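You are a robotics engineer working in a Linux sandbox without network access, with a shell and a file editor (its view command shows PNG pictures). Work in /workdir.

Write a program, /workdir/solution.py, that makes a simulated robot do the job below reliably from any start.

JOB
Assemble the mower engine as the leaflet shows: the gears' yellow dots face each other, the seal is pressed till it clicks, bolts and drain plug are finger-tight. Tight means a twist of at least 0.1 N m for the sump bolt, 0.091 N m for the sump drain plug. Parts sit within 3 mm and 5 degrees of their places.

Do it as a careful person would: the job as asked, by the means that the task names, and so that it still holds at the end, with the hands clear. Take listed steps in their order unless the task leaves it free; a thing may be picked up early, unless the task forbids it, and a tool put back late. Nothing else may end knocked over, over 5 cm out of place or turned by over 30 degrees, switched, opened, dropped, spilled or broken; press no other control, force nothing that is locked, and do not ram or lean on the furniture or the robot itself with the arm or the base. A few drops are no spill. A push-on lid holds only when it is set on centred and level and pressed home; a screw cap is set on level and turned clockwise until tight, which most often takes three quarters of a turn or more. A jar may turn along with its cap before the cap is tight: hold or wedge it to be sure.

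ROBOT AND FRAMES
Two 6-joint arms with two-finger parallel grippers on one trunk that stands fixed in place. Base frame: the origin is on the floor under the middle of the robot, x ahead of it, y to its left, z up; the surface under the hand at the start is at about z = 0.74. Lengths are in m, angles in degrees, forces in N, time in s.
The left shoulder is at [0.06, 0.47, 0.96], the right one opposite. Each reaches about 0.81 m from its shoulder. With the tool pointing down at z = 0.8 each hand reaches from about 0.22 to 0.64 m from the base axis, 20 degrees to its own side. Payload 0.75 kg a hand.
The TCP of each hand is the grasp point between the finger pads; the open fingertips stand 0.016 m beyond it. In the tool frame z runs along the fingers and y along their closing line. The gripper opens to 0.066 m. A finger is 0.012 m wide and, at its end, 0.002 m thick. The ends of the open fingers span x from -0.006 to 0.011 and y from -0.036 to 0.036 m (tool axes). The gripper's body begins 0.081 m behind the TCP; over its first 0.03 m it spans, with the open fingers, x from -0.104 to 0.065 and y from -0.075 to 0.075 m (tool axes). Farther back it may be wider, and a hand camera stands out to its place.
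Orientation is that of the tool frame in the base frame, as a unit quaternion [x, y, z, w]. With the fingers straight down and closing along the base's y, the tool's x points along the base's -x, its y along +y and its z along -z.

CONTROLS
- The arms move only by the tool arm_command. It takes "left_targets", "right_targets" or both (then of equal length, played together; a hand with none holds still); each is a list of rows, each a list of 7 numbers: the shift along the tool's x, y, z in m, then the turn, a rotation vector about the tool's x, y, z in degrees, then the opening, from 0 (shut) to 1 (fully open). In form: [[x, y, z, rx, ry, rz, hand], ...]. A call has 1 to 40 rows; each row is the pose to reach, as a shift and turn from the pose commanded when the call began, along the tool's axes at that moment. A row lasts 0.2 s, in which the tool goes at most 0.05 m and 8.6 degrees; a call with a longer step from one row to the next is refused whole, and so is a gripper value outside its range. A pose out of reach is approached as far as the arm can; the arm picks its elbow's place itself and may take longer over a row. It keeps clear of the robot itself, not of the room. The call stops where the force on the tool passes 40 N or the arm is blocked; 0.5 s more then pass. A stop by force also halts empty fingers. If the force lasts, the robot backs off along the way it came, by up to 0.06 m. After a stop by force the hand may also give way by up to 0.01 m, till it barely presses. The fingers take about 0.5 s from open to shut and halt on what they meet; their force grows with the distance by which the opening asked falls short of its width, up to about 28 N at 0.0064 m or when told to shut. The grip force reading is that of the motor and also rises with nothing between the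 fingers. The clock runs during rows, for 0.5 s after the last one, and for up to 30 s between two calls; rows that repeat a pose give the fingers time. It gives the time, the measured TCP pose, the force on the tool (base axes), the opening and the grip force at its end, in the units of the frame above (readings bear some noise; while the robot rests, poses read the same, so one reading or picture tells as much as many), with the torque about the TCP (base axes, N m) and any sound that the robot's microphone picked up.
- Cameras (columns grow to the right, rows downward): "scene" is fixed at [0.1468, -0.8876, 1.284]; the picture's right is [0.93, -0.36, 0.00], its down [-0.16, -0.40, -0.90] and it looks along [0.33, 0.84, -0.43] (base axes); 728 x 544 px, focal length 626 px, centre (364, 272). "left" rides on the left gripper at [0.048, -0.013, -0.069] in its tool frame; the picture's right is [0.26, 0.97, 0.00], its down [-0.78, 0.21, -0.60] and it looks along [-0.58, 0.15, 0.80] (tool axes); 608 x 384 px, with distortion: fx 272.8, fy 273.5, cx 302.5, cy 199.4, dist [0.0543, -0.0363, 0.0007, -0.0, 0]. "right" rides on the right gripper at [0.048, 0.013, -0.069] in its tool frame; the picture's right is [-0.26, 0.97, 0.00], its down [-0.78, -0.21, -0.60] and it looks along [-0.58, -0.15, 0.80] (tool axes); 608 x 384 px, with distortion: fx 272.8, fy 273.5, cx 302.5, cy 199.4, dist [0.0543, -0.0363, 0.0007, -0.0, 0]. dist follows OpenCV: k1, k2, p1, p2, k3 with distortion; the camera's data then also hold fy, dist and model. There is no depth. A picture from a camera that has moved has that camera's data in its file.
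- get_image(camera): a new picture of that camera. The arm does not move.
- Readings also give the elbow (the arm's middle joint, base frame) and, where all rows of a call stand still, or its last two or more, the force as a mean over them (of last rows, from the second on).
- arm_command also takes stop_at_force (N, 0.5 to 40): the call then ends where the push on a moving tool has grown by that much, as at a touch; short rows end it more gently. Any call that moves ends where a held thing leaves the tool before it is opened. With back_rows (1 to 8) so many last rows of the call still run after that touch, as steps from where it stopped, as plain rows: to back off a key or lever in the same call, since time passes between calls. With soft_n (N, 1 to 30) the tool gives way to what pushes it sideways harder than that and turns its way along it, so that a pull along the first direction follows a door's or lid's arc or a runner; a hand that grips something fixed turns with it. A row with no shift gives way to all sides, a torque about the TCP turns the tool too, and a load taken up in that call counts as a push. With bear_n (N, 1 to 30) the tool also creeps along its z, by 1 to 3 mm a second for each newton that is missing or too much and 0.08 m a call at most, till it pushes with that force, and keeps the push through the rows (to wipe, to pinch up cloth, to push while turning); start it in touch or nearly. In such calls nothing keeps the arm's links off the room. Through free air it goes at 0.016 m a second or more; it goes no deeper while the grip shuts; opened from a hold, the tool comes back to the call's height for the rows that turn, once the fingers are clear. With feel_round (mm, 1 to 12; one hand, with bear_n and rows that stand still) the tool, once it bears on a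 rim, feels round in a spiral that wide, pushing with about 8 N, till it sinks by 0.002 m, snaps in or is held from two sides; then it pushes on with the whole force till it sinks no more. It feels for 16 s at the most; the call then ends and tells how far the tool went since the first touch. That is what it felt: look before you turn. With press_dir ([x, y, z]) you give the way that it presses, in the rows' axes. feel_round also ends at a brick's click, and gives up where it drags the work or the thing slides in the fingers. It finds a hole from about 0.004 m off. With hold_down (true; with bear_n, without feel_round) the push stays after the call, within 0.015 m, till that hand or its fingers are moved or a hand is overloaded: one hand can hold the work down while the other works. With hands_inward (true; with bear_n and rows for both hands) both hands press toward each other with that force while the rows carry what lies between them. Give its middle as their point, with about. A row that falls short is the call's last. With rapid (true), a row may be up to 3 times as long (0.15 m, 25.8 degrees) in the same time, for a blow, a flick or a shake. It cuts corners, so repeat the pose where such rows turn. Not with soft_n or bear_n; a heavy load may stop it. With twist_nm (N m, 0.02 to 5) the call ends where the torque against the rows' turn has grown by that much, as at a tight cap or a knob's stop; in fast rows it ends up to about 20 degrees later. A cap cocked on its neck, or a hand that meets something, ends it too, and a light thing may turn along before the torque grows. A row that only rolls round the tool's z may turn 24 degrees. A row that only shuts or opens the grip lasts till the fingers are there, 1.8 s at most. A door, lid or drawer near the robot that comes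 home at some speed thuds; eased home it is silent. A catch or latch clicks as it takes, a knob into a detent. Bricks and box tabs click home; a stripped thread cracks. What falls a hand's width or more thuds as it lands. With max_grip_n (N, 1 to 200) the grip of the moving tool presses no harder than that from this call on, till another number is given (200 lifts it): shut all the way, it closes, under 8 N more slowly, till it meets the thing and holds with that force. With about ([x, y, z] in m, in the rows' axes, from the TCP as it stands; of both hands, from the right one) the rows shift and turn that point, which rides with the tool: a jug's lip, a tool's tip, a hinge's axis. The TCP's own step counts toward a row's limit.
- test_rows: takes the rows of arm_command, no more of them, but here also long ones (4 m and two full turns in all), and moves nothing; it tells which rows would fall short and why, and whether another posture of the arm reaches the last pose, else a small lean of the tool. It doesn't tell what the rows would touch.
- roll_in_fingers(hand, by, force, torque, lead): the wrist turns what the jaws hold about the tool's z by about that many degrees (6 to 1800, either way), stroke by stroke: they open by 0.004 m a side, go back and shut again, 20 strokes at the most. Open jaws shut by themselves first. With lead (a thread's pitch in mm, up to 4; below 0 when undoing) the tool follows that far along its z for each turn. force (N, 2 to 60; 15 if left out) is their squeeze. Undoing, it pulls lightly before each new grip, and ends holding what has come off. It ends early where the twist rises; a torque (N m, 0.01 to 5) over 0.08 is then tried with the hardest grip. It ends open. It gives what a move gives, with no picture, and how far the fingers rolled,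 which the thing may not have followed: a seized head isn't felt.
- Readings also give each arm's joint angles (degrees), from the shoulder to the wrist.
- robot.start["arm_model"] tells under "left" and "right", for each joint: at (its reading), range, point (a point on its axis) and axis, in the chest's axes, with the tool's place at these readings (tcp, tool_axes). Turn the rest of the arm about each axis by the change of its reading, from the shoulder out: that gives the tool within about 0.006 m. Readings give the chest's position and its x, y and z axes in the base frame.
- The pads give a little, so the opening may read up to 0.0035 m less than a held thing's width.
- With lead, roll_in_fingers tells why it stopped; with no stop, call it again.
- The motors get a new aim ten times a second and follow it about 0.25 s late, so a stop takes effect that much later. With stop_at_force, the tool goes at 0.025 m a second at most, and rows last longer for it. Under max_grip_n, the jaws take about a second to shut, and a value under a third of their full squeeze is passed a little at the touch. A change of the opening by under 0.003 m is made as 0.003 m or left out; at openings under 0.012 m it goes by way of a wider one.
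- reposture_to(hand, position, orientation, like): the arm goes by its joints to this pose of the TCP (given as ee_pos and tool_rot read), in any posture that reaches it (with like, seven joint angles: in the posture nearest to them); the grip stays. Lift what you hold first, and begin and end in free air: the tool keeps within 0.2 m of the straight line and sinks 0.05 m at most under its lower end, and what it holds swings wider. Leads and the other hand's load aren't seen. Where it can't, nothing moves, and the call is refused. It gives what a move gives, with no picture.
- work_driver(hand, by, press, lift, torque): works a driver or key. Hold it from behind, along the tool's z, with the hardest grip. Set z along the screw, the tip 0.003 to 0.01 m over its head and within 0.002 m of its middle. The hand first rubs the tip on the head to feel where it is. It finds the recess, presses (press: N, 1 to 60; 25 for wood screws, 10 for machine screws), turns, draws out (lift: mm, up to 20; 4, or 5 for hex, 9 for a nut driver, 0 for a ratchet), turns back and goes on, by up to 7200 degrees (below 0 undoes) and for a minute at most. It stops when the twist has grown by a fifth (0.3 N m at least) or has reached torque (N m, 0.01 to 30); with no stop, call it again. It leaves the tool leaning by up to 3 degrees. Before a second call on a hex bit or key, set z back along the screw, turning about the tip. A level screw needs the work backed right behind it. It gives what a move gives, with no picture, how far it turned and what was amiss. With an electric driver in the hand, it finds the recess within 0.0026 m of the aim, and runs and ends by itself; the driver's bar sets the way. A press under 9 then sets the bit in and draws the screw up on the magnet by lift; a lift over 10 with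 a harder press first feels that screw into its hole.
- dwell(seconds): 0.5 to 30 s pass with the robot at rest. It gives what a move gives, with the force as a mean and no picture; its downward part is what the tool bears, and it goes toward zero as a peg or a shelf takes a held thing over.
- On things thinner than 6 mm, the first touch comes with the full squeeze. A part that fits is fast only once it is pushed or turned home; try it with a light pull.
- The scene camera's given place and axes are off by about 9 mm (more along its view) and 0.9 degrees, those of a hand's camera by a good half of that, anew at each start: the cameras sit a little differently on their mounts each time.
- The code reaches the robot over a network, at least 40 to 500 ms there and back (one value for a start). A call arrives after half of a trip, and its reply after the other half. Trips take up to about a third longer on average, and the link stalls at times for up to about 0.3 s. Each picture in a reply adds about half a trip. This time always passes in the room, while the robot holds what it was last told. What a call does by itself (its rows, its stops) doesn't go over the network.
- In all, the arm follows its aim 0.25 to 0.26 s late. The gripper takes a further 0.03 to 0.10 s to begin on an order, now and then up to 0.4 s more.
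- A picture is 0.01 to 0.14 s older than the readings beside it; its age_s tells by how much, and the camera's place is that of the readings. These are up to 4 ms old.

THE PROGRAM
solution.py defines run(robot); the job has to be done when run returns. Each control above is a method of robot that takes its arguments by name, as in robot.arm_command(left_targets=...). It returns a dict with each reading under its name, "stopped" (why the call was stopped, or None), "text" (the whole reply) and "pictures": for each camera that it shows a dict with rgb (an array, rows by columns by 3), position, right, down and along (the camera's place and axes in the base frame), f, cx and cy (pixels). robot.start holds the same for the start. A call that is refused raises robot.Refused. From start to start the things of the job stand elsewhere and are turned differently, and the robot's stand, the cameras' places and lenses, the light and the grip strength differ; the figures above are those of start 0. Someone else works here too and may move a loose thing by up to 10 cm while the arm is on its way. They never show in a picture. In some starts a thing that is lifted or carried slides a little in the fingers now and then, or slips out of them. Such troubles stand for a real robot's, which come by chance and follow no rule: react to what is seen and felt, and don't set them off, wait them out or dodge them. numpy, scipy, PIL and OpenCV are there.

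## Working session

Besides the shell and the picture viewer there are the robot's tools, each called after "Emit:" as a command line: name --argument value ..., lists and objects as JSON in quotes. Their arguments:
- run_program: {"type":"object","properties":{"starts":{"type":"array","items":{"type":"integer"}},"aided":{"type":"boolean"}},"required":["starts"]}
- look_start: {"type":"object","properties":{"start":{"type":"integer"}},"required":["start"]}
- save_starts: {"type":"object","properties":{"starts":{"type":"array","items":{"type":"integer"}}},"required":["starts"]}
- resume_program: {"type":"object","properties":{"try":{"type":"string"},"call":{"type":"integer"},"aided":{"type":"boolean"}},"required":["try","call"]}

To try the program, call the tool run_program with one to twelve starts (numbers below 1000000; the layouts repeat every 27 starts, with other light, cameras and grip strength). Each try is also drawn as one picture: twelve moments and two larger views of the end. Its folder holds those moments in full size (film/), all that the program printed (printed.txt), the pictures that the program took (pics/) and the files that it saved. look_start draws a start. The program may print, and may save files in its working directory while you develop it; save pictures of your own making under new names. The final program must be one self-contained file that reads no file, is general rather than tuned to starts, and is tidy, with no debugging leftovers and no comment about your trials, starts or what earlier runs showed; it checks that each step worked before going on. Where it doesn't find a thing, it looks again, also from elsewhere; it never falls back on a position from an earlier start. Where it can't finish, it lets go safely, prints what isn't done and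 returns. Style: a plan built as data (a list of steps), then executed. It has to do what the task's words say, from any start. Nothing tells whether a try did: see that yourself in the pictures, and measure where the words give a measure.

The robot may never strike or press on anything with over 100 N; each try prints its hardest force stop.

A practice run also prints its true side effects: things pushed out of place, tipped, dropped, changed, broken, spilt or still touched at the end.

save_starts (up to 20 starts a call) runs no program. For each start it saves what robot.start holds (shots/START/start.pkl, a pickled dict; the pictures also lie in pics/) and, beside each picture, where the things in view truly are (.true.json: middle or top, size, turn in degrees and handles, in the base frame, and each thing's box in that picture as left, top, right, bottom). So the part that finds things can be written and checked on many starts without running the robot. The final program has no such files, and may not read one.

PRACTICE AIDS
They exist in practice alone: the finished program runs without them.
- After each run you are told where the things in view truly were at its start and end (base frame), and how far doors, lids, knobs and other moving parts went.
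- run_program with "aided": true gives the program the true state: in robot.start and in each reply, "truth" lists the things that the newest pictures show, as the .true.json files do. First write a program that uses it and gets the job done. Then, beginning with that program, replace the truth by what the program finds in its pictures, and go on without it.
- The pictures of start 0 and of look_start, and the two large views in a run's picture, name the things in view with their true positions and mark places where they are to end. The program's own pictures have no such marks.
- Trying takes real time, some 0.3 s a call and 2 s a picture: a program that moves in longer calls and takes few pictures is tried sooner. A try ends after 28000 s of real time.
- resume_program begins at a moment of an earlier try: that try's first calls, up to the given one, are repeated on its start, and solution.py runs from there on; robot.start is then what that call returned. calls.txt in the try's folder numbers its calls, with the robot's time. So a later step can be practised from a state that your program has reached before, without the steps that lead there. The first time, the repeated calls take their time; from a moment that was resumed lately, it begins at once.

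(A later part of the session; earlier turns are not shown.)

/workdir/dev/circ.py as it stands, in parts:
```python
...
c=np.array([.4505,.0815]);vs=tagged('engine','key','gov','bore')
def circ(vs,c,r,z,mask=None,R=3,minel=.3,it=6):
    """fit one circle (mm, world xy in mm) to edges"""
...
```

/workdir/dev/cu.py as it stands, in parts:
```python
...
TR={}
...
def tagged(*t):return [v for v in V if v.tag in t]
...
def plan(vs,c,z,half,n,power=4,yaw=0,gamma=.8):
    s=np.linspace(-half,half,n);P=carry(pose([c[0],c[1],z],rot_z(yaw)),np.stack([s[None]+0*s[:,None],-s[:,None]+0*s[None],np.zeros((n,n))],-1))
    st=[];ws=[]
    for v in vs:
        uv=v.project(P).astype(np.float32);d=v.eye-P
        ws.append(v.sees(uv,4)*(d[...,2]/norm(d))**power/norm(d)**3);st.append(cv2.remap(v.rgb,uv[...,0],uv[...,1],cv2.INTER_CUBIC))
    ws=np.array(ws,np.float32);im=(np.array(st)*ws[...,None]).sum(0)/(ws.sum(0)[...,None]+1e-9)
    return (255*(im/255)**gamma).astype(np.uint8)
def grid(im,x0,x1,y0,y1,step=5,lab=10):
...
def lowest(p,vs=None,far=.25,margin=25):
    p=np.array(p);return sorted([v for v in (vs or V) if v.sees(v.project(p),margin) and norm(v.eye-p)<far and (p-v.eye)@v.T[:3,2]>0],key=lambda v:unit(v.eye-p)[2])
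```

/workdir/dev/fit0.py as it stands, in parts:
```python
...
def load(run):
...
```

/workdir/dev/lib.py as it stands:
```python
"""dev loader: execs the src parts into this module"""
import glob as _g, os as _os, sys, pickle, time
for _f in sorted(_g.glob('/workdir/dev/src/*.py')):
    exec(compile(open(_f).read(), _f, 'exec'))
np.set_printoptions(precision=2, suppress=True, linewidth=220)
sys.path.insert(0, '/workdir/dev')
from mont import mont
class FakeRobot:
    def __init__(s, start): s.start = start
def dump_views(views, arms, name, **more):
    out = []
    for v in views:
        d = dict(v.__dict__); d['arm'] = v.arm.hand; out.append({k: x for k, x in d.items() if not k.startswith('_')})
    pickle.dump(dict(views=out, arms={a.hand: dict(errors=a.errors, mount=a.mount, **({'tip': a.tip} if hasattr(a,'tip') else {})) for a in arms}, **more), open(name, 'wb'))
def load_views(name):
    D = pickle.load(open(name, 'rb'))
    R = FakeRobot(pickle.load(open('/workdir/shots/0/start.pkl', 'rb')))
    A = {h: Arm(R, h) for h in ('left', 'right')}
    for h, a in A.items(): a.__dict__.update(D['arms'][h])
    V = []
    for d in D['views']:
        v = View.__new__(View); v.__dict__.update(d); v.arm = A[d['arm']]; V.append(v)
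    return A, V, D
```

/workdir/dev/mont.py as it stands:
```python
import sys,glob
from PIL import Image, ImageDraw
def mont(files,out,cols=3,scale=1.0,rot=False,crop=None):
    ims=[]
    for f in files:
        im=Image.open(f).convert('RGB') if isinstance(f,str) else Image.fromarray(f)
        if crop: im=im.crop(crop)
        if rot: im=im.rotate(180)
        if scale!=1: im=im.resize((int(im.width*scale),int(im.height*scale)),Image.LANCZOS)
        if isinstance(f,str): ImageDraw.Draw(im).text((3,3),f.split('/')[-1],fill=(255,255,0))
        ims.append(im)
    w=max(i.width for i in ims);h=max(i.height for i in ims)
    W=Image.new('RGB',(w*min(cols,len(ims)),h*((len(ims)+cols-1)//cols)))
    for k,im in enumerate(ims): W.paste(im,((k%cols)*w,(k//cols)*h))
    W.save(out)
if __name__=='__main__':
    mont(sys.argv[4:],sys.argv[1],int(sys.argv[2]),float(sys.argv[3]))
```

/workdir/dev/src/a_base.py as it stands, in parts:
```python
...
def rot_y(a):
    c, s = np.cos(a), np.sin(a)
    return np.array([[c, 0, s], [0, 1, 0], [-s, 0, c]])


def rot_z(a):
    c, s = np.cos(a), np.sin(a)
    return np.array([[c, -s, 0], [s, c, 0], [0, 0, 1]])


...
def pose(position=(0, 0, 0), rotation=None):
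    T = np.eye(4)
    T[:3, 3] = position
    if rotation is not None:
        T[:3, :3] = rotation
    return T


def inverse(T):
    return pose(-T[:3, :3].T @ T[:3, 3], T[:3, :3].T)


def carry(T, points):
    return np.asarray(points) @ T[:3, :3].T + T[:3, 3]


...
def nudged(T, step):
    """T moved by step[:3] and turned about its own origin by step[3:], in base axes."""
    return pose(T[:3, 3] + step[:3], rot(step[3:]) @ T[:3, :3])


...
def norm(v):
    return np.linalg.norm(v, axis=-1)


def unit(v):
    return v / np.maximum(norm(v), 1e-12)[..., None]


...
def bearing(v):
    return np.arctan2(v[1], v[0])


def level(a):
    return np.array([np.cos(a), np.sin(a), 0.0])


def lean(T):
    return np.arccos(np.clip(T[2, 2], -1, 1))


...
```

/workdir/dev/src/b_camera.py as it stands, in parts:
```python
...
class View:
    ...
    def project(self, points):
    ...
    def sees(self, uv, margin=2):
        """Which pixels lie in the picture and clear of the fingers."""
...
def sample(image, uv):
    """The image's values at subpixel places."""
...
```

View /workdir/v/a.png

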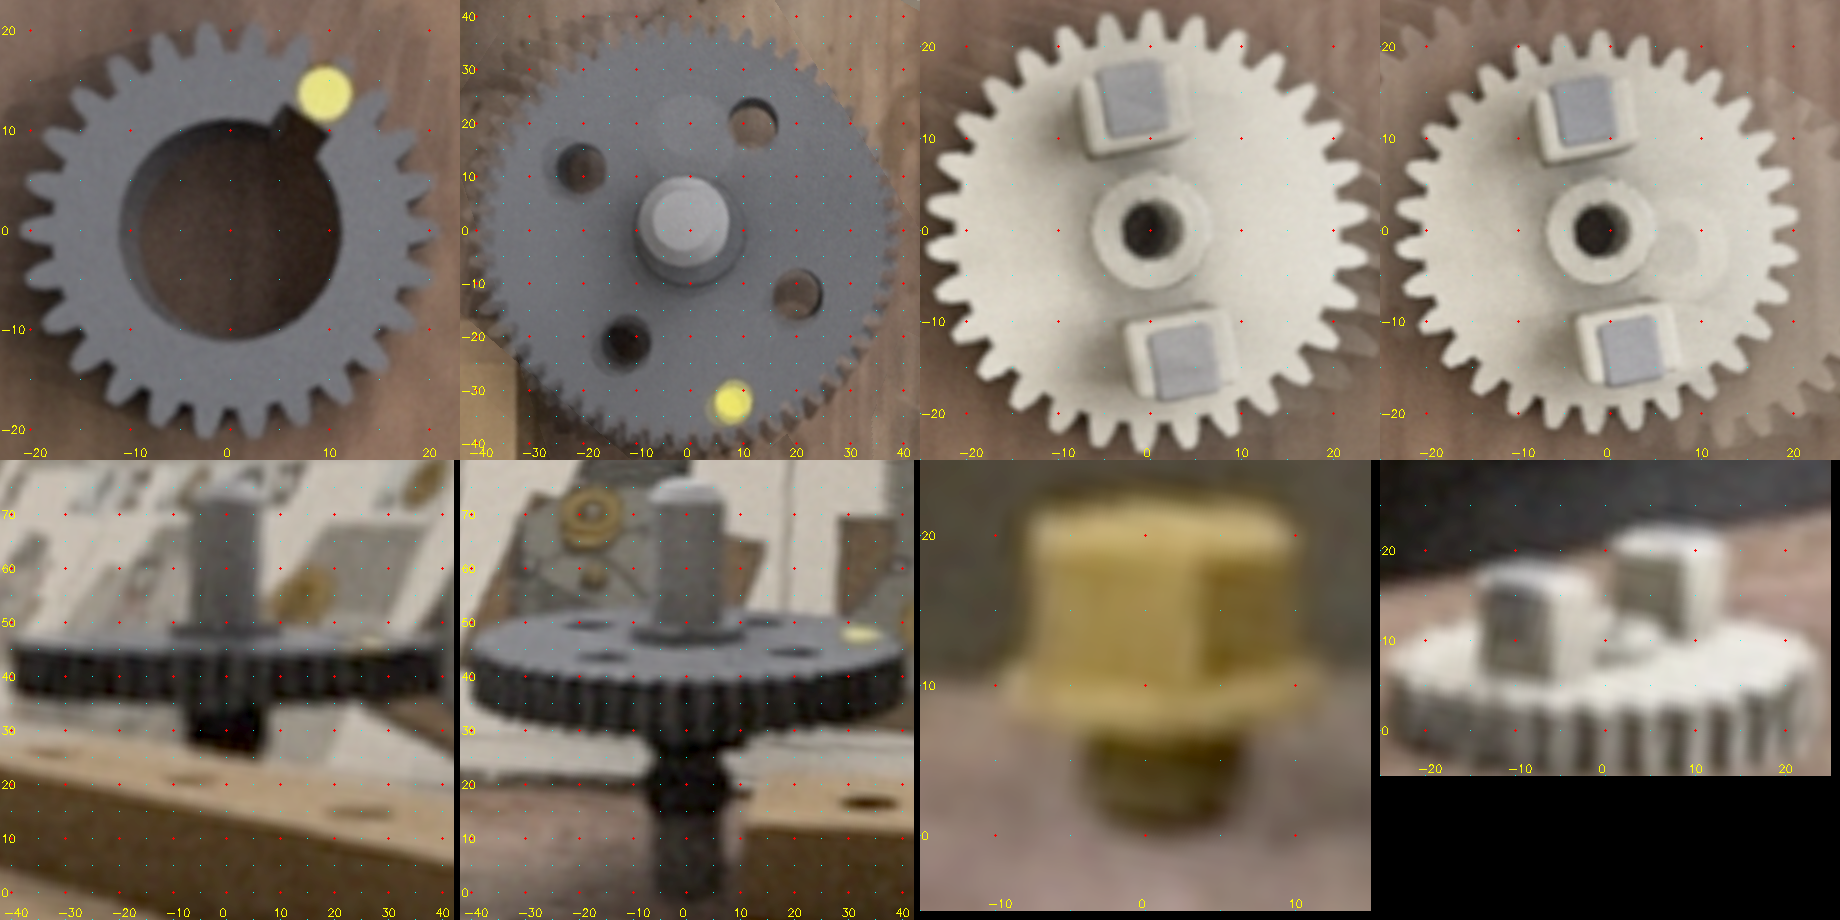

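```bash
cd /workdir
cat > /tmp/t.py <<'E'
import sys;sys.path.insert(0,'/workdir/dev')
from circ import *
im=plan(vs,O*MM,BENCH+.0717,.12,2400,2,gamma=1);g=cv2.GaussianBlur(im[...,2].astype(np.float32),(0,0),2)
def sd(p,P): # signed distance to hull of circles
    a=np.linspace(0,2*np.pi,1440,endpoint=False);n=np.c_[np.cos(a),np.sin(a)];c=p.reshape(3,3);h=(n@c[:,:2].T+c[:,2]).max(1)
    return (P@n.T-h).max(1)
cs,_=cv2.findContours((g>165).astype(np.uint8),cv2.RETR_LIST,cv2.CHAIN_APPROX_NONE)
P=np.vstack([c[:,0] for c in cs if len(c)>2000])[::5]*240/2399;P=np.c_[P[:,0]-120,120-P[:,1]]
HO=np.array([(6.8,59.1),(-4.2,-99.8),(-46.1,37.45),(52.85,27.5),(60.8,-92.35),(-56.8,-79.15)])
P=P[norm(P[:,None]-HO).min(1)>15]
r=least_squares(lambda p:np.abs(sd(p[:9],P))-p[9],[0,0,54,24,-53,49,-37,-47,32,3.2],loss='soft_l1',f_scale=.2);print(r.x,np.median(np.abs(r.fun)))
gc=np.array(TR['sump gasket'][0]['centre']);gy=-119*DEG
out=[grid(plan(tagged('gasket'),gc,.756,.11,620,3,gy),-110,110,-110,110,10,20)]
out+=[grid(plan(tagged('survey','engine','rack'),O*MM+[.04,-.02],BENCH+.012,.14,620,4),-100,180,-160,120,10,20)]
out+=[grid(plan(tagged('survey','engine','rack'),O*MM+[.04,-.02],BENCH+.071,.14,620,4),-100,180,-160,120,10,20)]
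out+=[grid(plan(tagged('rack','rail','survey'),[.5,-.22],BENCH+z*MM,.15,620,4),350,650,-370,-70,10,20) for z in (12,24)]
p=np.array(TR['sump bolt'][0]['centre'])+[.001,-.006,0];print([v.tag for v in lowest(p,far=.2)])
b=[grid(plan([v],p,BENCH+.006,.035,620,3,-24*DEG)[155:465],-35,35,-17.5,17.5) for v in lowest(p,far=.22)[-1:]]
p=np.array(TR['sump bolt'][1]['centre'])
b+=[grid(plan([v],p,BENCH+.006,.035,620,3,-134*DEG+55*DEG)[155:465],-35,35,-17.5,17.5) for v in lowest(p,far=.22)[-1:]]
out+=[np.vstack(b)]
mont(out,'/workdir/v/a.png',3)
E
python /tmp/t.py
```

```text
top [448.95  80.23   6.88 145.98]
[  0.31  -0.38  54.87  23.98 -52.98  48.94 -36.92 -47.22  32.46   3.35] 0.1050092788513397
['drive pulley', 'drive pulley']
```

View /workdir/v/a.png

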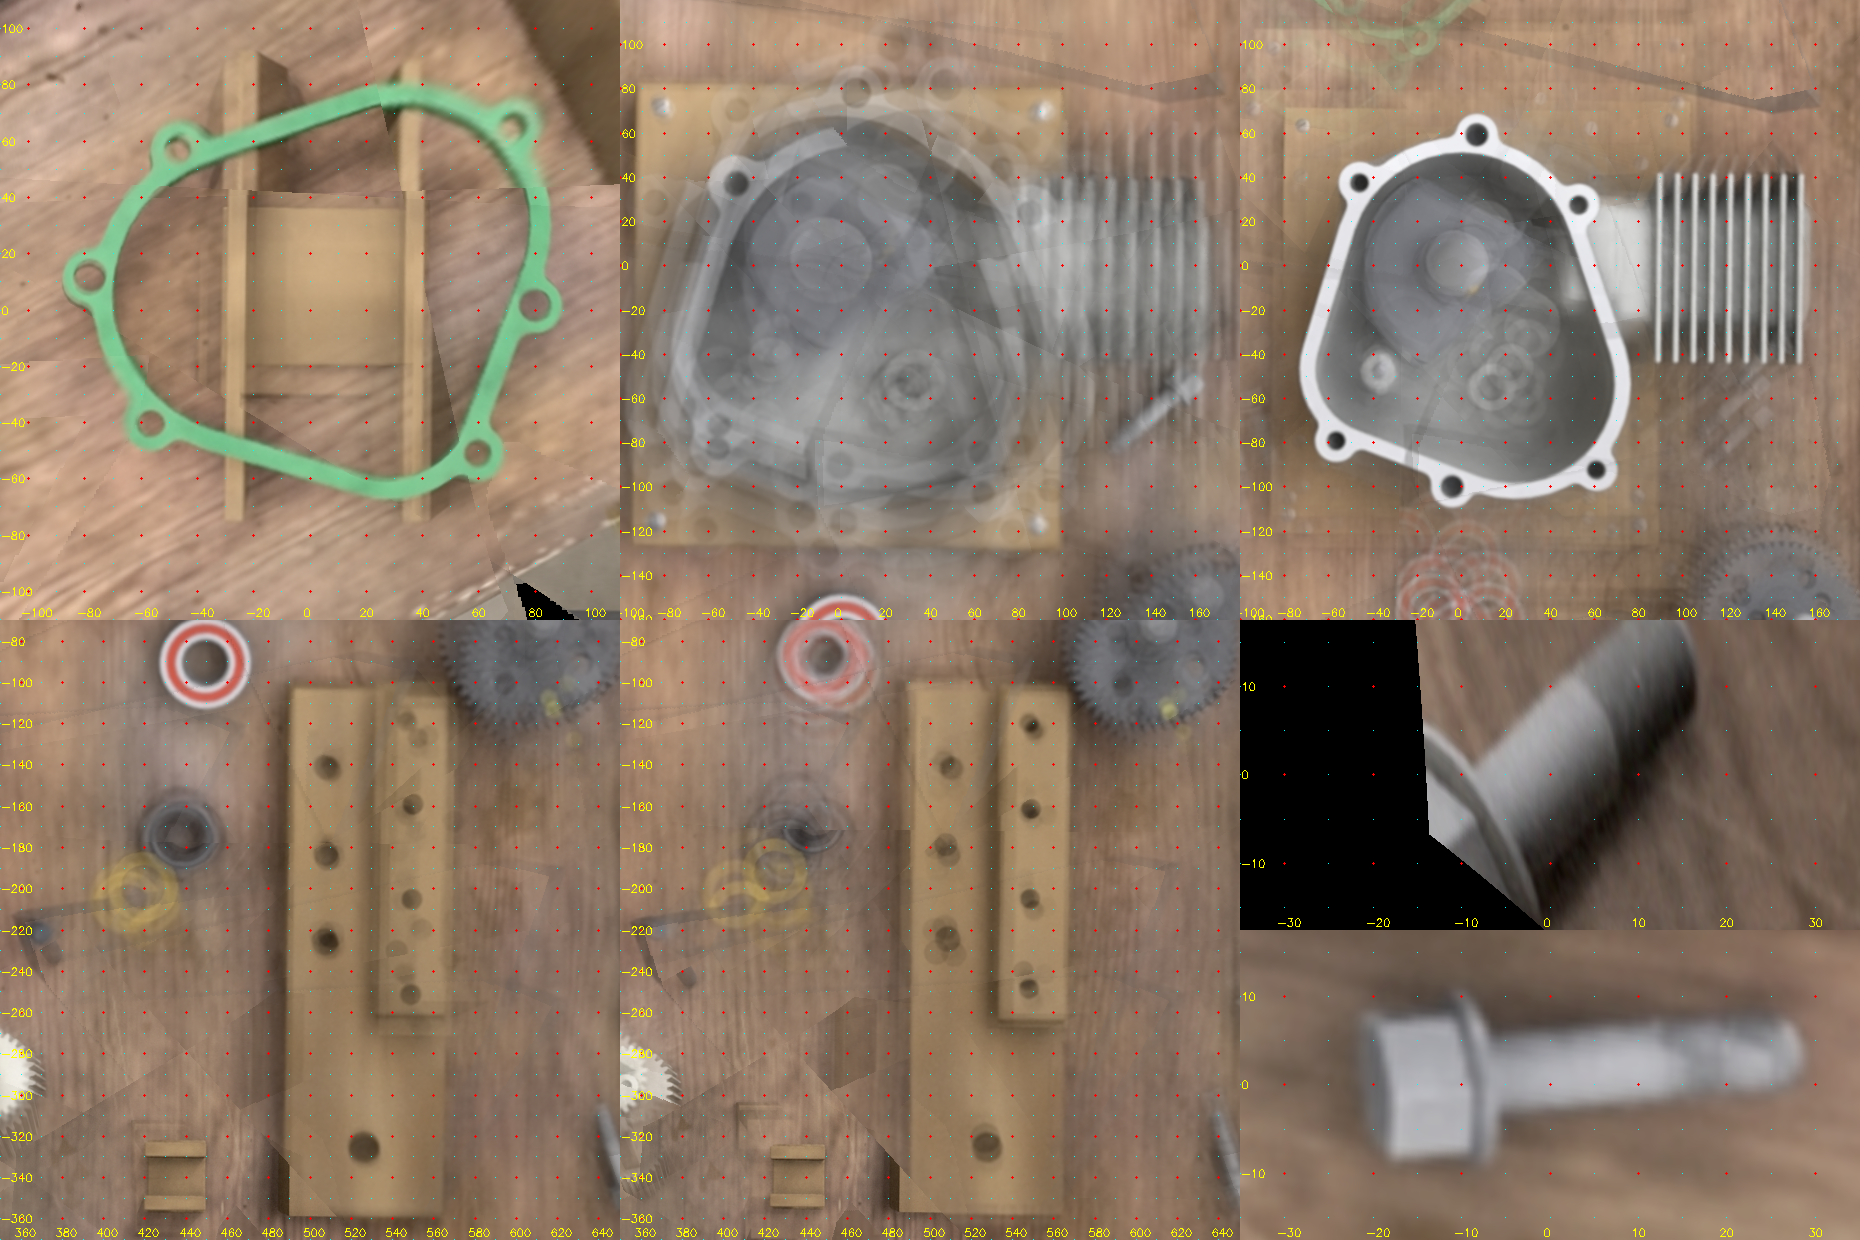

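```bash
cd /workdir
cat > dev/src/e_shapes.py <<'E'


# ---------------------------------------------------------------------------- shapes

def circle(radius, at=(0, 0), count=None, phase=0.0):
    a = phase + np.linspace(0, 2 * np.pi, count or int(max(16, 4 * radius)), endpoint=False)
    return np.c_[np.cos(a), np.sin(a)] * np.reshape(radius, (-1, 1)) + at


def box(x0, x1, y0, y1):
    return np.array([(x0, y0), (x1, y0), (x1, y1), (x0, y1)], float)


def teeth(count, pitch_radius):
    a = (np.arange(count)[:, None] + [-0.33, -0.11, 0.11, 0.33]).ravel() * 2 * np.pi / count
    return np.c_[np.cos(a), np.sin(a)] * (pitch_radius + np.tile([-1.7, 1.5, 1.5, -1.7], count))[:, None]


def belt(wheels, grown):
    """The outline of a belt round circles (x, y, radius), grown outward."""
    points = np.vstack([circle(r + grown, (x, y), 120) for x, y, r in wheels]).astype(np.float32)
    return cv2.convexHull(points)[:, 0].astype(float)


class Shape:
    """A solid as maps of its top and bottom, and the edges that show on it. It is drawn in millimetres."""

    CELL = 0.5

    def __init__(self, reach):
        self.reach = reach
        steps = np.arange(-reach, reach + self.CELL / 2, self.CELL)
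        self.grid = np.stack(np.meshgrid(steps, steps, indexing='ij'), -1).astype(np.float32)
        self.top = np.full(self.grid.shape[:2], -1e3, np.float32)
        self.bottom = -self.top
        self.edges, self.walls = np.zeros((0, 9)), np.zeros((0, 6))

    def covered(self, outline):
        mask = np.zeros(self.top.shape, np.uint8)
        cv2.fillPoly(mask, [np.round((outline[:, ::-1] + self.reach) / self.CELL * 16).astype(np.int32)], 1, shift=4)
        return mask > 0

    def line(self, outline, z, outward=0.0, upward=1.0):
        """An edge along a closed, anticlockwise outline."""
        sides = np.roll(outline, -1, 0) - outline
        ends = np.cumsum(norm(sides))
        count = int(np.clip(ends[-1] / 1.3, 14, 40 + ends[-1] / 3))
        way = (np.arange(count) + 0.5) * ends[-1] / count
        i = np.searchsorted(ends, way)
        along = unit(sides[i])
        points = outline[i] + sides[i] - along * (ends[i] - way)[:, None]
        one = np.ones(count)
        self.edges = np.vstack([self.edges, np.c_[points, z * one, along, 0 * one,
                                                  along[:, 1] * outward, -along[:, 0] * outward, upward * one]])
        return self

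    def lathe(self, profile, at=(0, 0), shown=True):
        """A turned piece. Its profile (radius, height) runs outward along the bottom, up and back in."""
        profile = np.array(profile, float)
        radius = norm(self.grid - at)
        sides = np.roll(profile, -1, 0) - profile
        normals = unit(sides)[:, ::-1] * [1, -1]
        for (r, z), (dr, dz), normal, before in zip(profile, sides, normals, np.roll(normals, 1, 0)):
            if dr:
                part = (radius - r) / dr
                within = (part >= 0) & (part <= 1)
                self.top[within] = np.maximum(self.top, z + part * dz)[within]
                self.bottom[within] = np.minimum(self.bottom, z + part * dz)[within]
            if shown and r and normal @ before < 0.9:
                self.line(circle(r, at, 90), z, *unit(normal + before))
            if shown and dz > 2.5 and normal[0] > 0.8:
                heights = (np.arange(int(dz / 1.3)) + 0.5) / int(dz / 1.3)
                self.walls = np.vstack([self.walls] + [(*at, r + t * dr, z + t * dz, *normal) for t in heights])
        return self

    def prism(self, outline, z0, z1, hollow=None, shown='top'):
        within = self.covered(outline)
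        if hollow is not None:
            within &= ~self.covered(hollow)
            self.line(hollow, z1, -0.7, 0.7)
        self.top[within], self.bottom[within] = np.maximum(self.top[within], z1), np.minimum(self.bottom[within], z0)
        if 'top' in shown:
            self.line(outline, z1, 0.7, 0.7)
        if 'foot' in shown:
            self.line(outline, z0, 1.0, 0.0)
        if 'corners' in shown:
            for corner, z in itertools.product(outline, np.arange(z0 + 1, z1, 1.5)):
                self.edges = np.vstack([self.edges, (*corner, z, *UP, *unit(corner - outline.mean(0)), 0)])
        return self

    def bore(self, radius, at, mouth, floor=-1e3):
        self.top[norm(self.grid - at) < radius] = floor
        return self.line(circle(radius, at, 90), mouth, -0.7, 0.7)

    def done(self):
        """Drops the edges that other pieces have buried."""
        points, outward = self.edges[:, :3], self.edges[:, 6:]
        beside = points + 0.9 * np.sign(norm(outward[:, :2]))[:, None] * unit(outward * [1, 1, 0]) - 0.4 * UP
        flush = (outward[:, 2] > 0) & (outward[:, 2] < 0.75) & (np.abs(self.heights(beside)[1] - points[:, 2]) < 0.05)
        concave = self.heights(points - 0.9 * outward * [1, 1, 0])[1] > points[:, 2] + 0.4
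        self.edges = self.edges[~(flush & ~concave) & ~self.holds(points + outward)]
        solid = self.top > self.bottom
        corners = np.vstack([np.c_[self.grid[solid], face[solid]] for face in (self.top, self.bottom)])
        self.low, self.high = corners.min(0) * MM, corners.max(0) * MM
        del self.grid
        return self

    def heights(self, points):
        i, j = (np.clip((points[..., k] + self.reach) / self.CELL + 0.5, 0, len(self.top) - 1).astype(int) for k in (0, 1))
        return self.bottom[i, j], self.top[i, j]

    def holds(self, points):
        bottom, top = self.heights(points)
        return (points[..., 2] > bottom) & (points[..., 2] < top)

    def blocks(self, points, eye):
        """Which of these points the solid hides from the eye; all in metres, in its own frame."""
        way = unit(eye - points) + 1e-9
        near, far = (self.low - points) / way, (self.high - points) / way
        enter = np.maximum(np.minimum(near, far).max(1), 0)
        leave = np.minimum(np.maximum(near, far).min(1), norm(eye - points))
        hidden = leave > enter
        if hidden.any():
            count = int(np.clip((leave - enter).max() / (1.2 * MM), 4, 60))
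            steps = enter[hidden, None] + (leave - enter)[hidden, None] * (np.arange(count) + 0.5) / count
            hidden[hidden] = self.holds((points[hidden, None] + way[hidden, None] * steps[..., None]) / MM).any(1)
        return hidden

    def outline(self, eye):
        """The edges and contours that the eye sees: points and directions, in metres."""
        centre, radius, z, out, up = self.walls[:, :2], *self.walls[:, 2:].T
        to_eye = eye[:2] / MM - centre
        cosine = (out * radius - up * (eye[2] / MM - z)) / (out * norm(to_eye) + 1e-9)
        edges = [self.edges]
        for side in (-1, 1):
            a = bearing(to_eye.T) + side * np.arccos(np.clip(cosine, -1, 1))
            u = np.c_[np.cos(a), np.sin(a)]
            contour = np.c_[centre + u * radius[:, None], z, -u * up[:, None], out, u * out[:, None], up]
            edges.append(contour[np.abs(cosine) < 0.9])
        edges = np.vstack(edges)
        edges = edges[~self.blocks((edges[:, :3] + 0.6 * edges[:, 6:]) * MM, eye)]
        return edges[:, :3] * MM, edges[:, 3:6]


def tube(inner, outer, z0, z1):
    return [(inner, z0), (outer, z0), (outer, z1), (inner, z1)]


def hexagon(across_flats):
    return circle(across_flats / np.sqrt(3), count=6)


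# The engine's frame stands on the bench under the crank, with x toward the cylinder.
CAM_AT, GOVERNOR_AT, PLUG_AT = (24.25, -53.3), (-37.1, -47.3), (-45.0, -22.0)
DOWELS_AT = [(6.8, 59.1), (-4.2, -99.8)]
BOLTS_AT = [(-46.1, 37.45), (60.8, -92.35), (52.85, 27.5), (-56.8, -79.15)]
WALL = [(0, 0, 55), (*CAM_AT, 49), (*GOVERNOR_AT, 32.5)]
RIM = 71.7


def flange(z0, z1, hollow, shown='top'):
    shape = Shape(165 if z0 else 112).prism(belt(WALL, 3.35), z0, z1, belt(WALL, -3.35) if hollow else None, shown)
    for at in DOWELS_AT + BOLTS_AT:
        shape.prism(circle(9.5, at, 60), z0, z1, shown=shown)
    return shape


def crankcase():
    shape = flange(12, RIM, True).prism(box(-93, 99, -127, 82), 0, 12, shown='').prism(belt(WALL, 0), 12, 20, shown='')
    shape.prism(box(57, 156, -26, 26), 20, 66, shown='').prism(box(87, 155, -43, 43), 0, 71, shown='')
    shape.prism(belt([(-3, 0, 38), (22, 0, 18)], 0), 20, 58, shown='')
    shape.lathe([(0, 58), (15, 58), (15, 61.6), (11, 61.6), (11, 117.9), (9, 119.9), (9, 142.9), (6.9, 146), (0, 146)])
    shape.lathe(tube(7.15, 12.2, 20, 39), CAM_AT)
    shape.lathe([(0, 20), (8, 20), (8, 62.8), (3, 62.8), (3, 84.5), (2, 86.5), (0, 86.5)], GOVERNOR_AT)
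    for at in DOWELS_AT + BOLTS_AT:
        shape.bore(5.2 if at in DOWELS_AT else 4.25, at, RIM, 58)
    return shape.done()


def gasket():
    shape = flange(0, 1.8, True)
    for at in DOWELS_AT + BOLTS_AT:
        shape.bore(5.6 if at in DOWELS_AT else 4.8, at, 1.8)
    return shape.done()


def cover():
    shape = flange(0, 24.7, False, 'top foot').lathe(tube(0, 10, 24.7, 32.6), CAM_AT).lathe(tube(0, 11.3, 24.7, 30.3), PLUG_AT)
    shape.lathe([(0, 24.7), (23, 24.7), (23, 40.2), (18.3, 40.2), (17.7, 34.5), (0, 34.5)])
    for at in BOLTS_AT:
        shape.bore(4.47, at, 24.7)
    return shape.bore(11.4, (0, 0), 34.5).bore(6.15, PLUG_AT, 30.3).done()


def camshaft():
    shape = Shape(43).lathe([(0, 0), (4.7, 0), (7, 3), (7, 14), (0, 14)]).lathe(tube(0, 9, 14, 37), shown=False)
    shape.lathe(tube(0, 39, 37, 47), shown=False).line(teeth(52, 39), 47).line(circle(3.3, (34, 0)), 47)
    shape.lathe([(0, 47), (10, 47), (10, 49.5), (7, 49.5), (7, 73), (4.7, 76), (0, 76)])
    for at in circle(24.5, count=4, phase=np.pi / 4):
        shape.bore(4.6, at, 47, 46)
    return shape.done()


def governor():
    shape = Shape(26).lathe(tube(3.2, 22.5, 0, 8), shown=False).line(teeth(30, 22.5), 8).lathe(tube(3.2, 6.3, 8, 10.6))
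    return shape.prism(box(9, 18.5, -5, 5), 8, 19).prism(box(-18.5, -9, -5, 5), 8, 19).done()


def shapes():
    return {
        'crankcase': crankcase(), 'gasket': gasket(), 'cover': cover(), 'camshaft': camshaft(), 'governor gear': governor(),
        'timing gear': Shape(23).lathe(tube(11.2, 19.5, 0, 14), shown=False).line(teeth(26, 19.5), 14)
                                .bore(11.2, (0, 0), 14).line(circle(2.7, (16.6, 0)), 14).done(),
        'sleeve': Shape(8).lathe([(3.2, 0), (5.9, 0), (6.05, 17), (0, 17), (0, 14), (3.2, 14)]).done(),
        'washer': Shape(19).lathe(tube(11.4, 17.85, 0, 1.8), shown=False).line(circle(11.4), 1.8).line(circle(17.85), 1.8).done(),
        'bearing': Shape(23).lathe(tube(11.15, 21, 0, 11.9)).line(circle(14.2), 11.9).line(circle(19.05), 11.9).done(),
        'dowel': Shape(7).lathe([(0, 0), (3.9, 0), (5, 1.5), (5, 18.5), (3.9, 20), (0, 20)]).done(),
        'seal': Shape(19).lathe(tube(11.6, 17.6, 0, 8)).line(circle(14.25), 8).line(circle(16.25), 8).done(),
        'pulley': Shape(29).lathe([(9.15, 0), (27, 0), (27, 2), (20, 11), (27, 18.5), (27, 20), (14, 20), (14, 22.9), (9.15, 22.9)]).done(),
        'plug': Shape(12).lathe([(0, 0), (4.5, 0), (6, 3), (6, 9), (10.3, 9), (10.3, 10.7), (0, 10.7)])
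                         .prism(hexagon(16), 10.7, 20.3, shown='top corners').done(),
        'bolt': Shape(11).lathe([(0, 0), (2.7, 0), (4, 4), (4, 36.5), (8.7, 36.5), (8.7, 38.5), (0, 38.5)])
                         .prism(hexagon(13), 38.5, 49, shown='top corners').done(),
    }


SHAPES = shapes()
E
cat > dev/src/f_fit.py <<'E'


# ---------------------------------------------------------------------------- fitting shapes to pictures

class Thing:
    def __init__(self, kind, T, score=0.0):
        self.kind, self.shape, self.T, self.score = kind, SHAPES[kind], T, score

    @property
    def middle(self):
        return carry(self.T, (self.shape.low + self.shape.high) / 2)

    @property
    def radius(self):
        return norm(self.shape.high - self.shape.low) / 2

    def blocks(self, points, eye):
        back = inverse(self.T)
        return self.shape.blocks(carry(back, points), carry(back, eye))


def visible(points, view, others):
    seen = view.sees(view.project(points), 4) & ((points - view.eye) @ view.T[:3, 2] > 0.02)
    if seen.any():
        middle = points[seen].mean(0)
        way, spread = middle - view.eye, norm(points[seen] - middle).max()
        for other in others:
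            nearest = view.eye + way * np.clip((other.middle - view.eye) @ way / (way @ way), 0, 1)
            if seen.any() and norm(nearest - other.middle) < other.radius + spread:
                seen[seen] = ~other.blocks(points[seen] + 1.2 * MM * unit(view.eye - points[seen]), view.eye)
    return seen


class Sighting:
    """The edges of a thing that one picture should show, and the picture's contrast around them."""

    BLEND = np.array([[0.33, 0.4, 0.27], [0.8, -0.8, 0], [0.3, 0.3, -0.6]], np.float32)

    def __init__(self, thing, view, others, reach):
        points, along = thing.shape.outline(carry(inverse(thing.T), view.eye))
        seen = visible(carry(thing.T, points), view, others)
        self.view, self.points, self.along, self.count = view, points[seen], along[seen], seen.sum()
        self.pixel = (thing.middle - view.eye) @ view.T[:3, 2] / view.focal[0]
        if self.count:
            uv, pad = view.project(carry(thing.T, self.points)), min(reach / abs(self.pixel), 150) + 8
            self.corner = np.maximum(uv.min(0) - pad, 0).astype(int)
            right, bottom = (uv.max(0) + pad).astype(int)
            self.image = np.sqrt(view.rgb[self.corner[1]:bottom, self.corner[0]:right] + np.float32(6)) @ self.BLEND.T

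    def lay(self, T):
        """The edges' pixels, their normals, and how the pixels follow a nudge of the thing."""
        points = carry(T, self.points)
        uv = self.view.project(points)
        slope = np.stack([self.view.project(points + 1e-5 * e) - uv for e in np.eye(3)], -1) * 1e5
        along = unit(np.einsum('nij,nj->ni', slope, self.along @ T[:3, :3].T))
        follow = np.concatenate([slope, np.cross((points - T[:3, 3])[:, None], slope)], 2)
        return uv - self.corner, along[:, ::-1] * [1, -1], follow

    def blur(self, sigma):
        smooth = cv2.GaussianBlur(self.image, (0, 0), sigma)
        du, dv = (cv2.Sobel(smooth, cv2.CV_32F, 1 - k, k, scale=np.hypot(sigma, 1) / 8) for k in (0, 1))
        self.tensor = np.stack([(du * du).sum(2), (du * dv).sum(2), (dv * dv).sum(2)], -1)

    def answer(self, uv, normal):
        """From 0 to 1, how well the picture shows an edge with this normal at each pixel."""
        a, b, c = np.moveaxis(sample(self.tensor, uv), -1, 0)
        across = np.maximum(a * normal[..., 0] ** 2 + 2 * b * normal[..., 0] * normal[..., 1] + c * normal[..., 1] ** 2, 0)
        return across / (across + 4 * np.maximum(a + c - across, 0) + 0.04)

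    def nearest_edges(self, uv, normal, reach):
        """How far along its normal each edge lies from one in the picture, and how clear that one is."""
        steps = np.arange(-reach - 1.5, reach + 1.6, 0.5)
        line = uv[:, None] + normal[:, None] * steps[:, None]
        profile = sum(sample(self.image, line + normal[:, None, ::-1] * [k, -k]) for k in (-0.8, 0, 0.8)) / 3
        strength, steps = norm(profile[:, 3:] - profile[:, :-3]), steps[:-3] + 0.75
        left, here, right = strength[:, :-2], strength[:, 1:-1], strength[:, 2:]
        clear = here ** 2 / (here ** 2 + 0.25) * (here >= left) * (here >= right)
        best = np.arange(len(uv)), (clear * np.sqrt(here) * np.exp(-(steps[1:-1] / reach) ** 2 * 1.5)).argmax(1)
        between = (right - left)[best] / np.maximum((2 * here - left - right)[best], 1e-6) / 4
        return steps[1:-1][best[1]] + np.clip(between, -0.25, 0.25), clear[best]


def sightings(thing, views, others=(), reach=4 * MM, most=6):
    """The pictures that show a thing best."""
    def merit(view):
        return unit(view.eye - thing.middle)[2] - 4 * norm(view.eye - thing.middle)

    found, others = [], [o for o in others if o is not thing]
    corners = thing.middle + circle(thing.radius * 0.5, count=4) @ np.eye(3)[:2]
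    for view in sorted(views, key=merit, reverse=True):
        if len(found) < most and visible(corners, view, ()).any():
            sighting = Sighting(thing, view, others, reach)
            found += [sighting] if sighting.count > 7 else []
    return found


def search(T, sights, steps, grain):
    """Scores each nudge of a pose by how its edges fall on those in the pictures."""
    total, count = np.zeros(len(steps)), 1e-9
    for s in sights:
        s.blur(max(0.6, 0.6 * grain / s.pixel))
        uv, normal, follow = (a[::1 + s.count // 150] for a in s.lay(T))
        total += s.answer(uv + np.einsum('nij,kj->kni', follow, steps), normal).mean(1) * min(s.count, 60)
        count += min(s.count, 60)
    return total / count


def refine(T, sights, freedom, reaches=(3, 2, 1.5, 1.5)):
    """Draws a pose onto the pictures' edges. The rows of freedom are the nudges that are likely."""
    start, amount = T, np.zeros(len(freedom))
    for reach in reaches:
        rows, misses, weights = [np.zeros((0, len(freedom)))], [[]], [[]]
        for s in sights:
            uv, normal, follow = s.lay(T)
            miss, clear = s.nearest_edges(uv, normal, reach)
            rows.append(np.einsum('ni,nij->nj', normal, follow) @ freedom.T)
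            misses.append(miss)
            weights.append(clear * min(1.0, (60 / s.count) ** 0.5))
        J, miss, clear = np.vstack(rows), np.concatenate(misses), np.concatenate(weights)
        step = np.zeros(len(freedom))
        for _ in range(4):
            w = 2 * clear / (1 + ((miss - J @ step) / (0.35 * reach)) ** 2) ** 1.5
            step = np.linalg.solve((J.T * w) @ J + np.eye(len(step)), (J.T * w) @ miss - amount)
        amount += step
        T = nudged(start, amount @ freedom)
    return T


def freedom(shift=(0, 0, 0), turn=(0, 0, 0), axes=np.eye(3)):
    """Likely shifts (mm) and turns (degrees) along and about these axes."""
    rows = np.kron(np.eye(2), axes.T) * np.r_[np.multiply(shift, MM), np.multiply(turn, DEG)][:, None]
    return rows[rows.any(1)]


def level_steps(reach, grain):
    steps = np.arange(-round(reach / grain), round(reach / grain) + 1) * grain
    return np.array([(x, y, 0, 0, 0, 0) for x in steps for y in steps if np.hypot(x, y) <= reach * 1.1])
E
cat >> dev/lib.py <<'E'
def overlay(v, things, p, half, n=300, gamma=.7, others=()):
    """crop around p with the things' visible edges drawn"""
    uv0=v.project(np.array(p,float));r=half/((p-v.eye)@v.T[:3,2])*v.focal[0];k=n/(2*r)
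    M=np.array([[k,0,n/2-k*uv0[0]],[0,k,n/2-k*uv0[1]]]);im=cv2.warpAffine(v.rgb,M,(n,n),flags=cv2.INTER_CUBIC)
    im=(255*(im/255)**gamma).astype(np.uint8)
    for t in things:
        s=Sighting(t,v,[o for o in list(things)+list(others) if o is not t],0)
        for u in v.project(carry(t.T,s.points))@M[:,:2].T+M[:,2]:
            if abs(u).max()<5000: cv2.circle(im,tuple(int(x) for x in np.round(u*8)),6,(255,0,255),-1,cv2.LINE_AA,3)
    return im
E
cat > /tmp/t.py <<'E'
import sys;sys.path.insert(0,'/workdir/dev')
from cu import *
T2=pickle.load(open('/tmp/tr.pkl','rb'));O,O2,H=pickle.load(open('/tmp/o.pkl','rb'))
B=np.array(BOLTS_AT);Hc=np.array(H)[[6,7,8,9]];Hm=B[[2,1,0,3]]
yaw=np.arctan2((Hm[:,0]*Hc[:,1]-Hm[:,1]*Hc[:,0]).sum(),(Hm*Hc).sum());print(yaw/DEG,(np.array(H)@rot_z(yaw)[:2,:2]))
print({k:len(s.edges) for k,s in SHAPES.items()})
out=[]
def do(kind,xy,z,yaw,vs,fr=freedom((3,3,1),(0,0,5)),R=np.eye(3),k=2,scan=None):
    t=Thing(kind,pose([xy[0],xy[1],BENCH+z*MM],rot_z(yaw*DEG)@R));t0=time.time()
    for it in range(2):
        S=sightings(t,vs)
        if it==0:
            st=level_steps(5*MM,.7*MM);t.T=nudged(t.T,st[search(t.T,S,st,.7*MM).argmax()])
            if scan is not None:t.T=max((t.T@pose(rotation=rot_z(a*DEG)) for a in scan),key=lambda T:search(T,S,np.zeros((1,6)),.5*MM)[0])
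        t.T=refine(t.T,S,fr)
    print(kind,(t.T[:3,3]-[0,0,BENCH])/MM,'%.1f lean %.1f'%(bearing(t.T[:3,0])/DEG,lean(t.T)/DEG),'score %.2f t %.2f'%(search(t.T,S,np.zeros((1,6)),.5*MM)[0],time.time()-t0))
    S=sorted(sightings(t,vs,most=9),key=lambda s:-unit(s.view.eye-t.middle)[2])
    for s in ([S[0],S[-1],S[len(S)//2]])[:k]:out.append(overlay(s.view,[t],t.middle,t.radius*(.9 if t.radius<.06 else .7),375))
    return t
c=lambda n:T2[n][0]['c']*MM
do('crankcase',O*MM,0,0,tagged('engine'),k=1);do('cover',O2*MM,0,yaw/DEG,tagged('cover'))
gc=np.array(TR['sump gasket'][0]['centre'][:2]);gy=-119*DEG
do('gasket',gc+rot_z(gy)[:2,:2]@[-.019,.003],14,yaw/DEG-68-119,tagged('gasket'),k=1)
do('timing gear',c('timing gear'),0,55.5,tagged('timing gear'));do('camshaft',c('camshaft'),0,-76,tagged('camshaft'));do('governor gear',c('governor gear'),0,101,tagged('governor gear'))
do('bearing',c('ball bearing'),0,0,tagged('ball bearing'),k=1);do('seal',c('oil seal'),0,0,tagged('oil seal'));do('pulley',c('drive pulley'),0,0,tagged('drive pulley'),k=1)
do('plug',c('sump drain plug'),0,0,tagged('sump drain plug'),scan=range(0,60,4),k=3)
p=np.array(TR['sump bolt'][1]['centre'][:2])+[.0015,-.002];a=99
do('bolt',p-level(a*DEG)[:2]*.025,2.7,a,V,freedom((3,3,1),(5,5,5)),rot_y(81*DEG),scan=range(0,60,5),k=3)
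mont(out,'/workdir/v/a.png',5)
E
python /tmp/t.py
```

```text
157.66008395181152 [[  0.13   0.  ]
 [  0.07   0.02]
 [  0.46  -1.22]
 [-46.31 -19.44]
 [-46.2  -19.46]
 [ 24.29 -53.33]
 [ 52.93  27.49]
 [ 60.89 -92.52]
 [-46.26  37.56]
 [-56.71 -79.09]]
{'crankcase': 1162, 'gasket': 711, 'cover': 1312, 'camshaft': 495, 'governor gear': 253, 'timing gear': 188, 'sleeve': 87, 'washer': 132, 'bearing': 419, 'dowel': 84, 'seal': 406, 'pulley': 606, 'plug': 253, 'bolt': 193}
crankcase [448.97  80.21  -0.14] -0.0 lean 0.0 score 0.78 t 0.19
cover [643.45 343.84   0.05] 157.6 lean 0.0 score 0.78 t 0.16
gasket [414.11 323.16  13.23] -29.0 lean 0.0 score 0.83 t 0.07
timing gear [ 322.35 -132.97   -0.02] 55.2 lean 0.0 score 0.70 t 0.06
camshaft [604.16 -85.1    0.08] -75.3 lean 0.0 score 0.52 t 0.10
governor gear [ 340.31 -289.62    0.  ] 100.8 lean 0.0 score 0.62 t 0.07
bearing [449.11 -90.61   0.27] -0.2 lean 0.0 score 0.86 t 0.05
seal [ 437.33 -175.04    0.  ] -1.7 lean 0.0 score 0.86 t 0.06
pulley [ 739.91 -359.05    0.01] 1.5 lean 0.0 score 0.75 t 0.07
plug [ 389.46 -396.95   -0.59] 36.7 lean 0.0 score 0.74 t 0.10
bolt [329.9  -38.96   2.7 ] 166.9 lean 81.4 score 0.60 t 0.10
```

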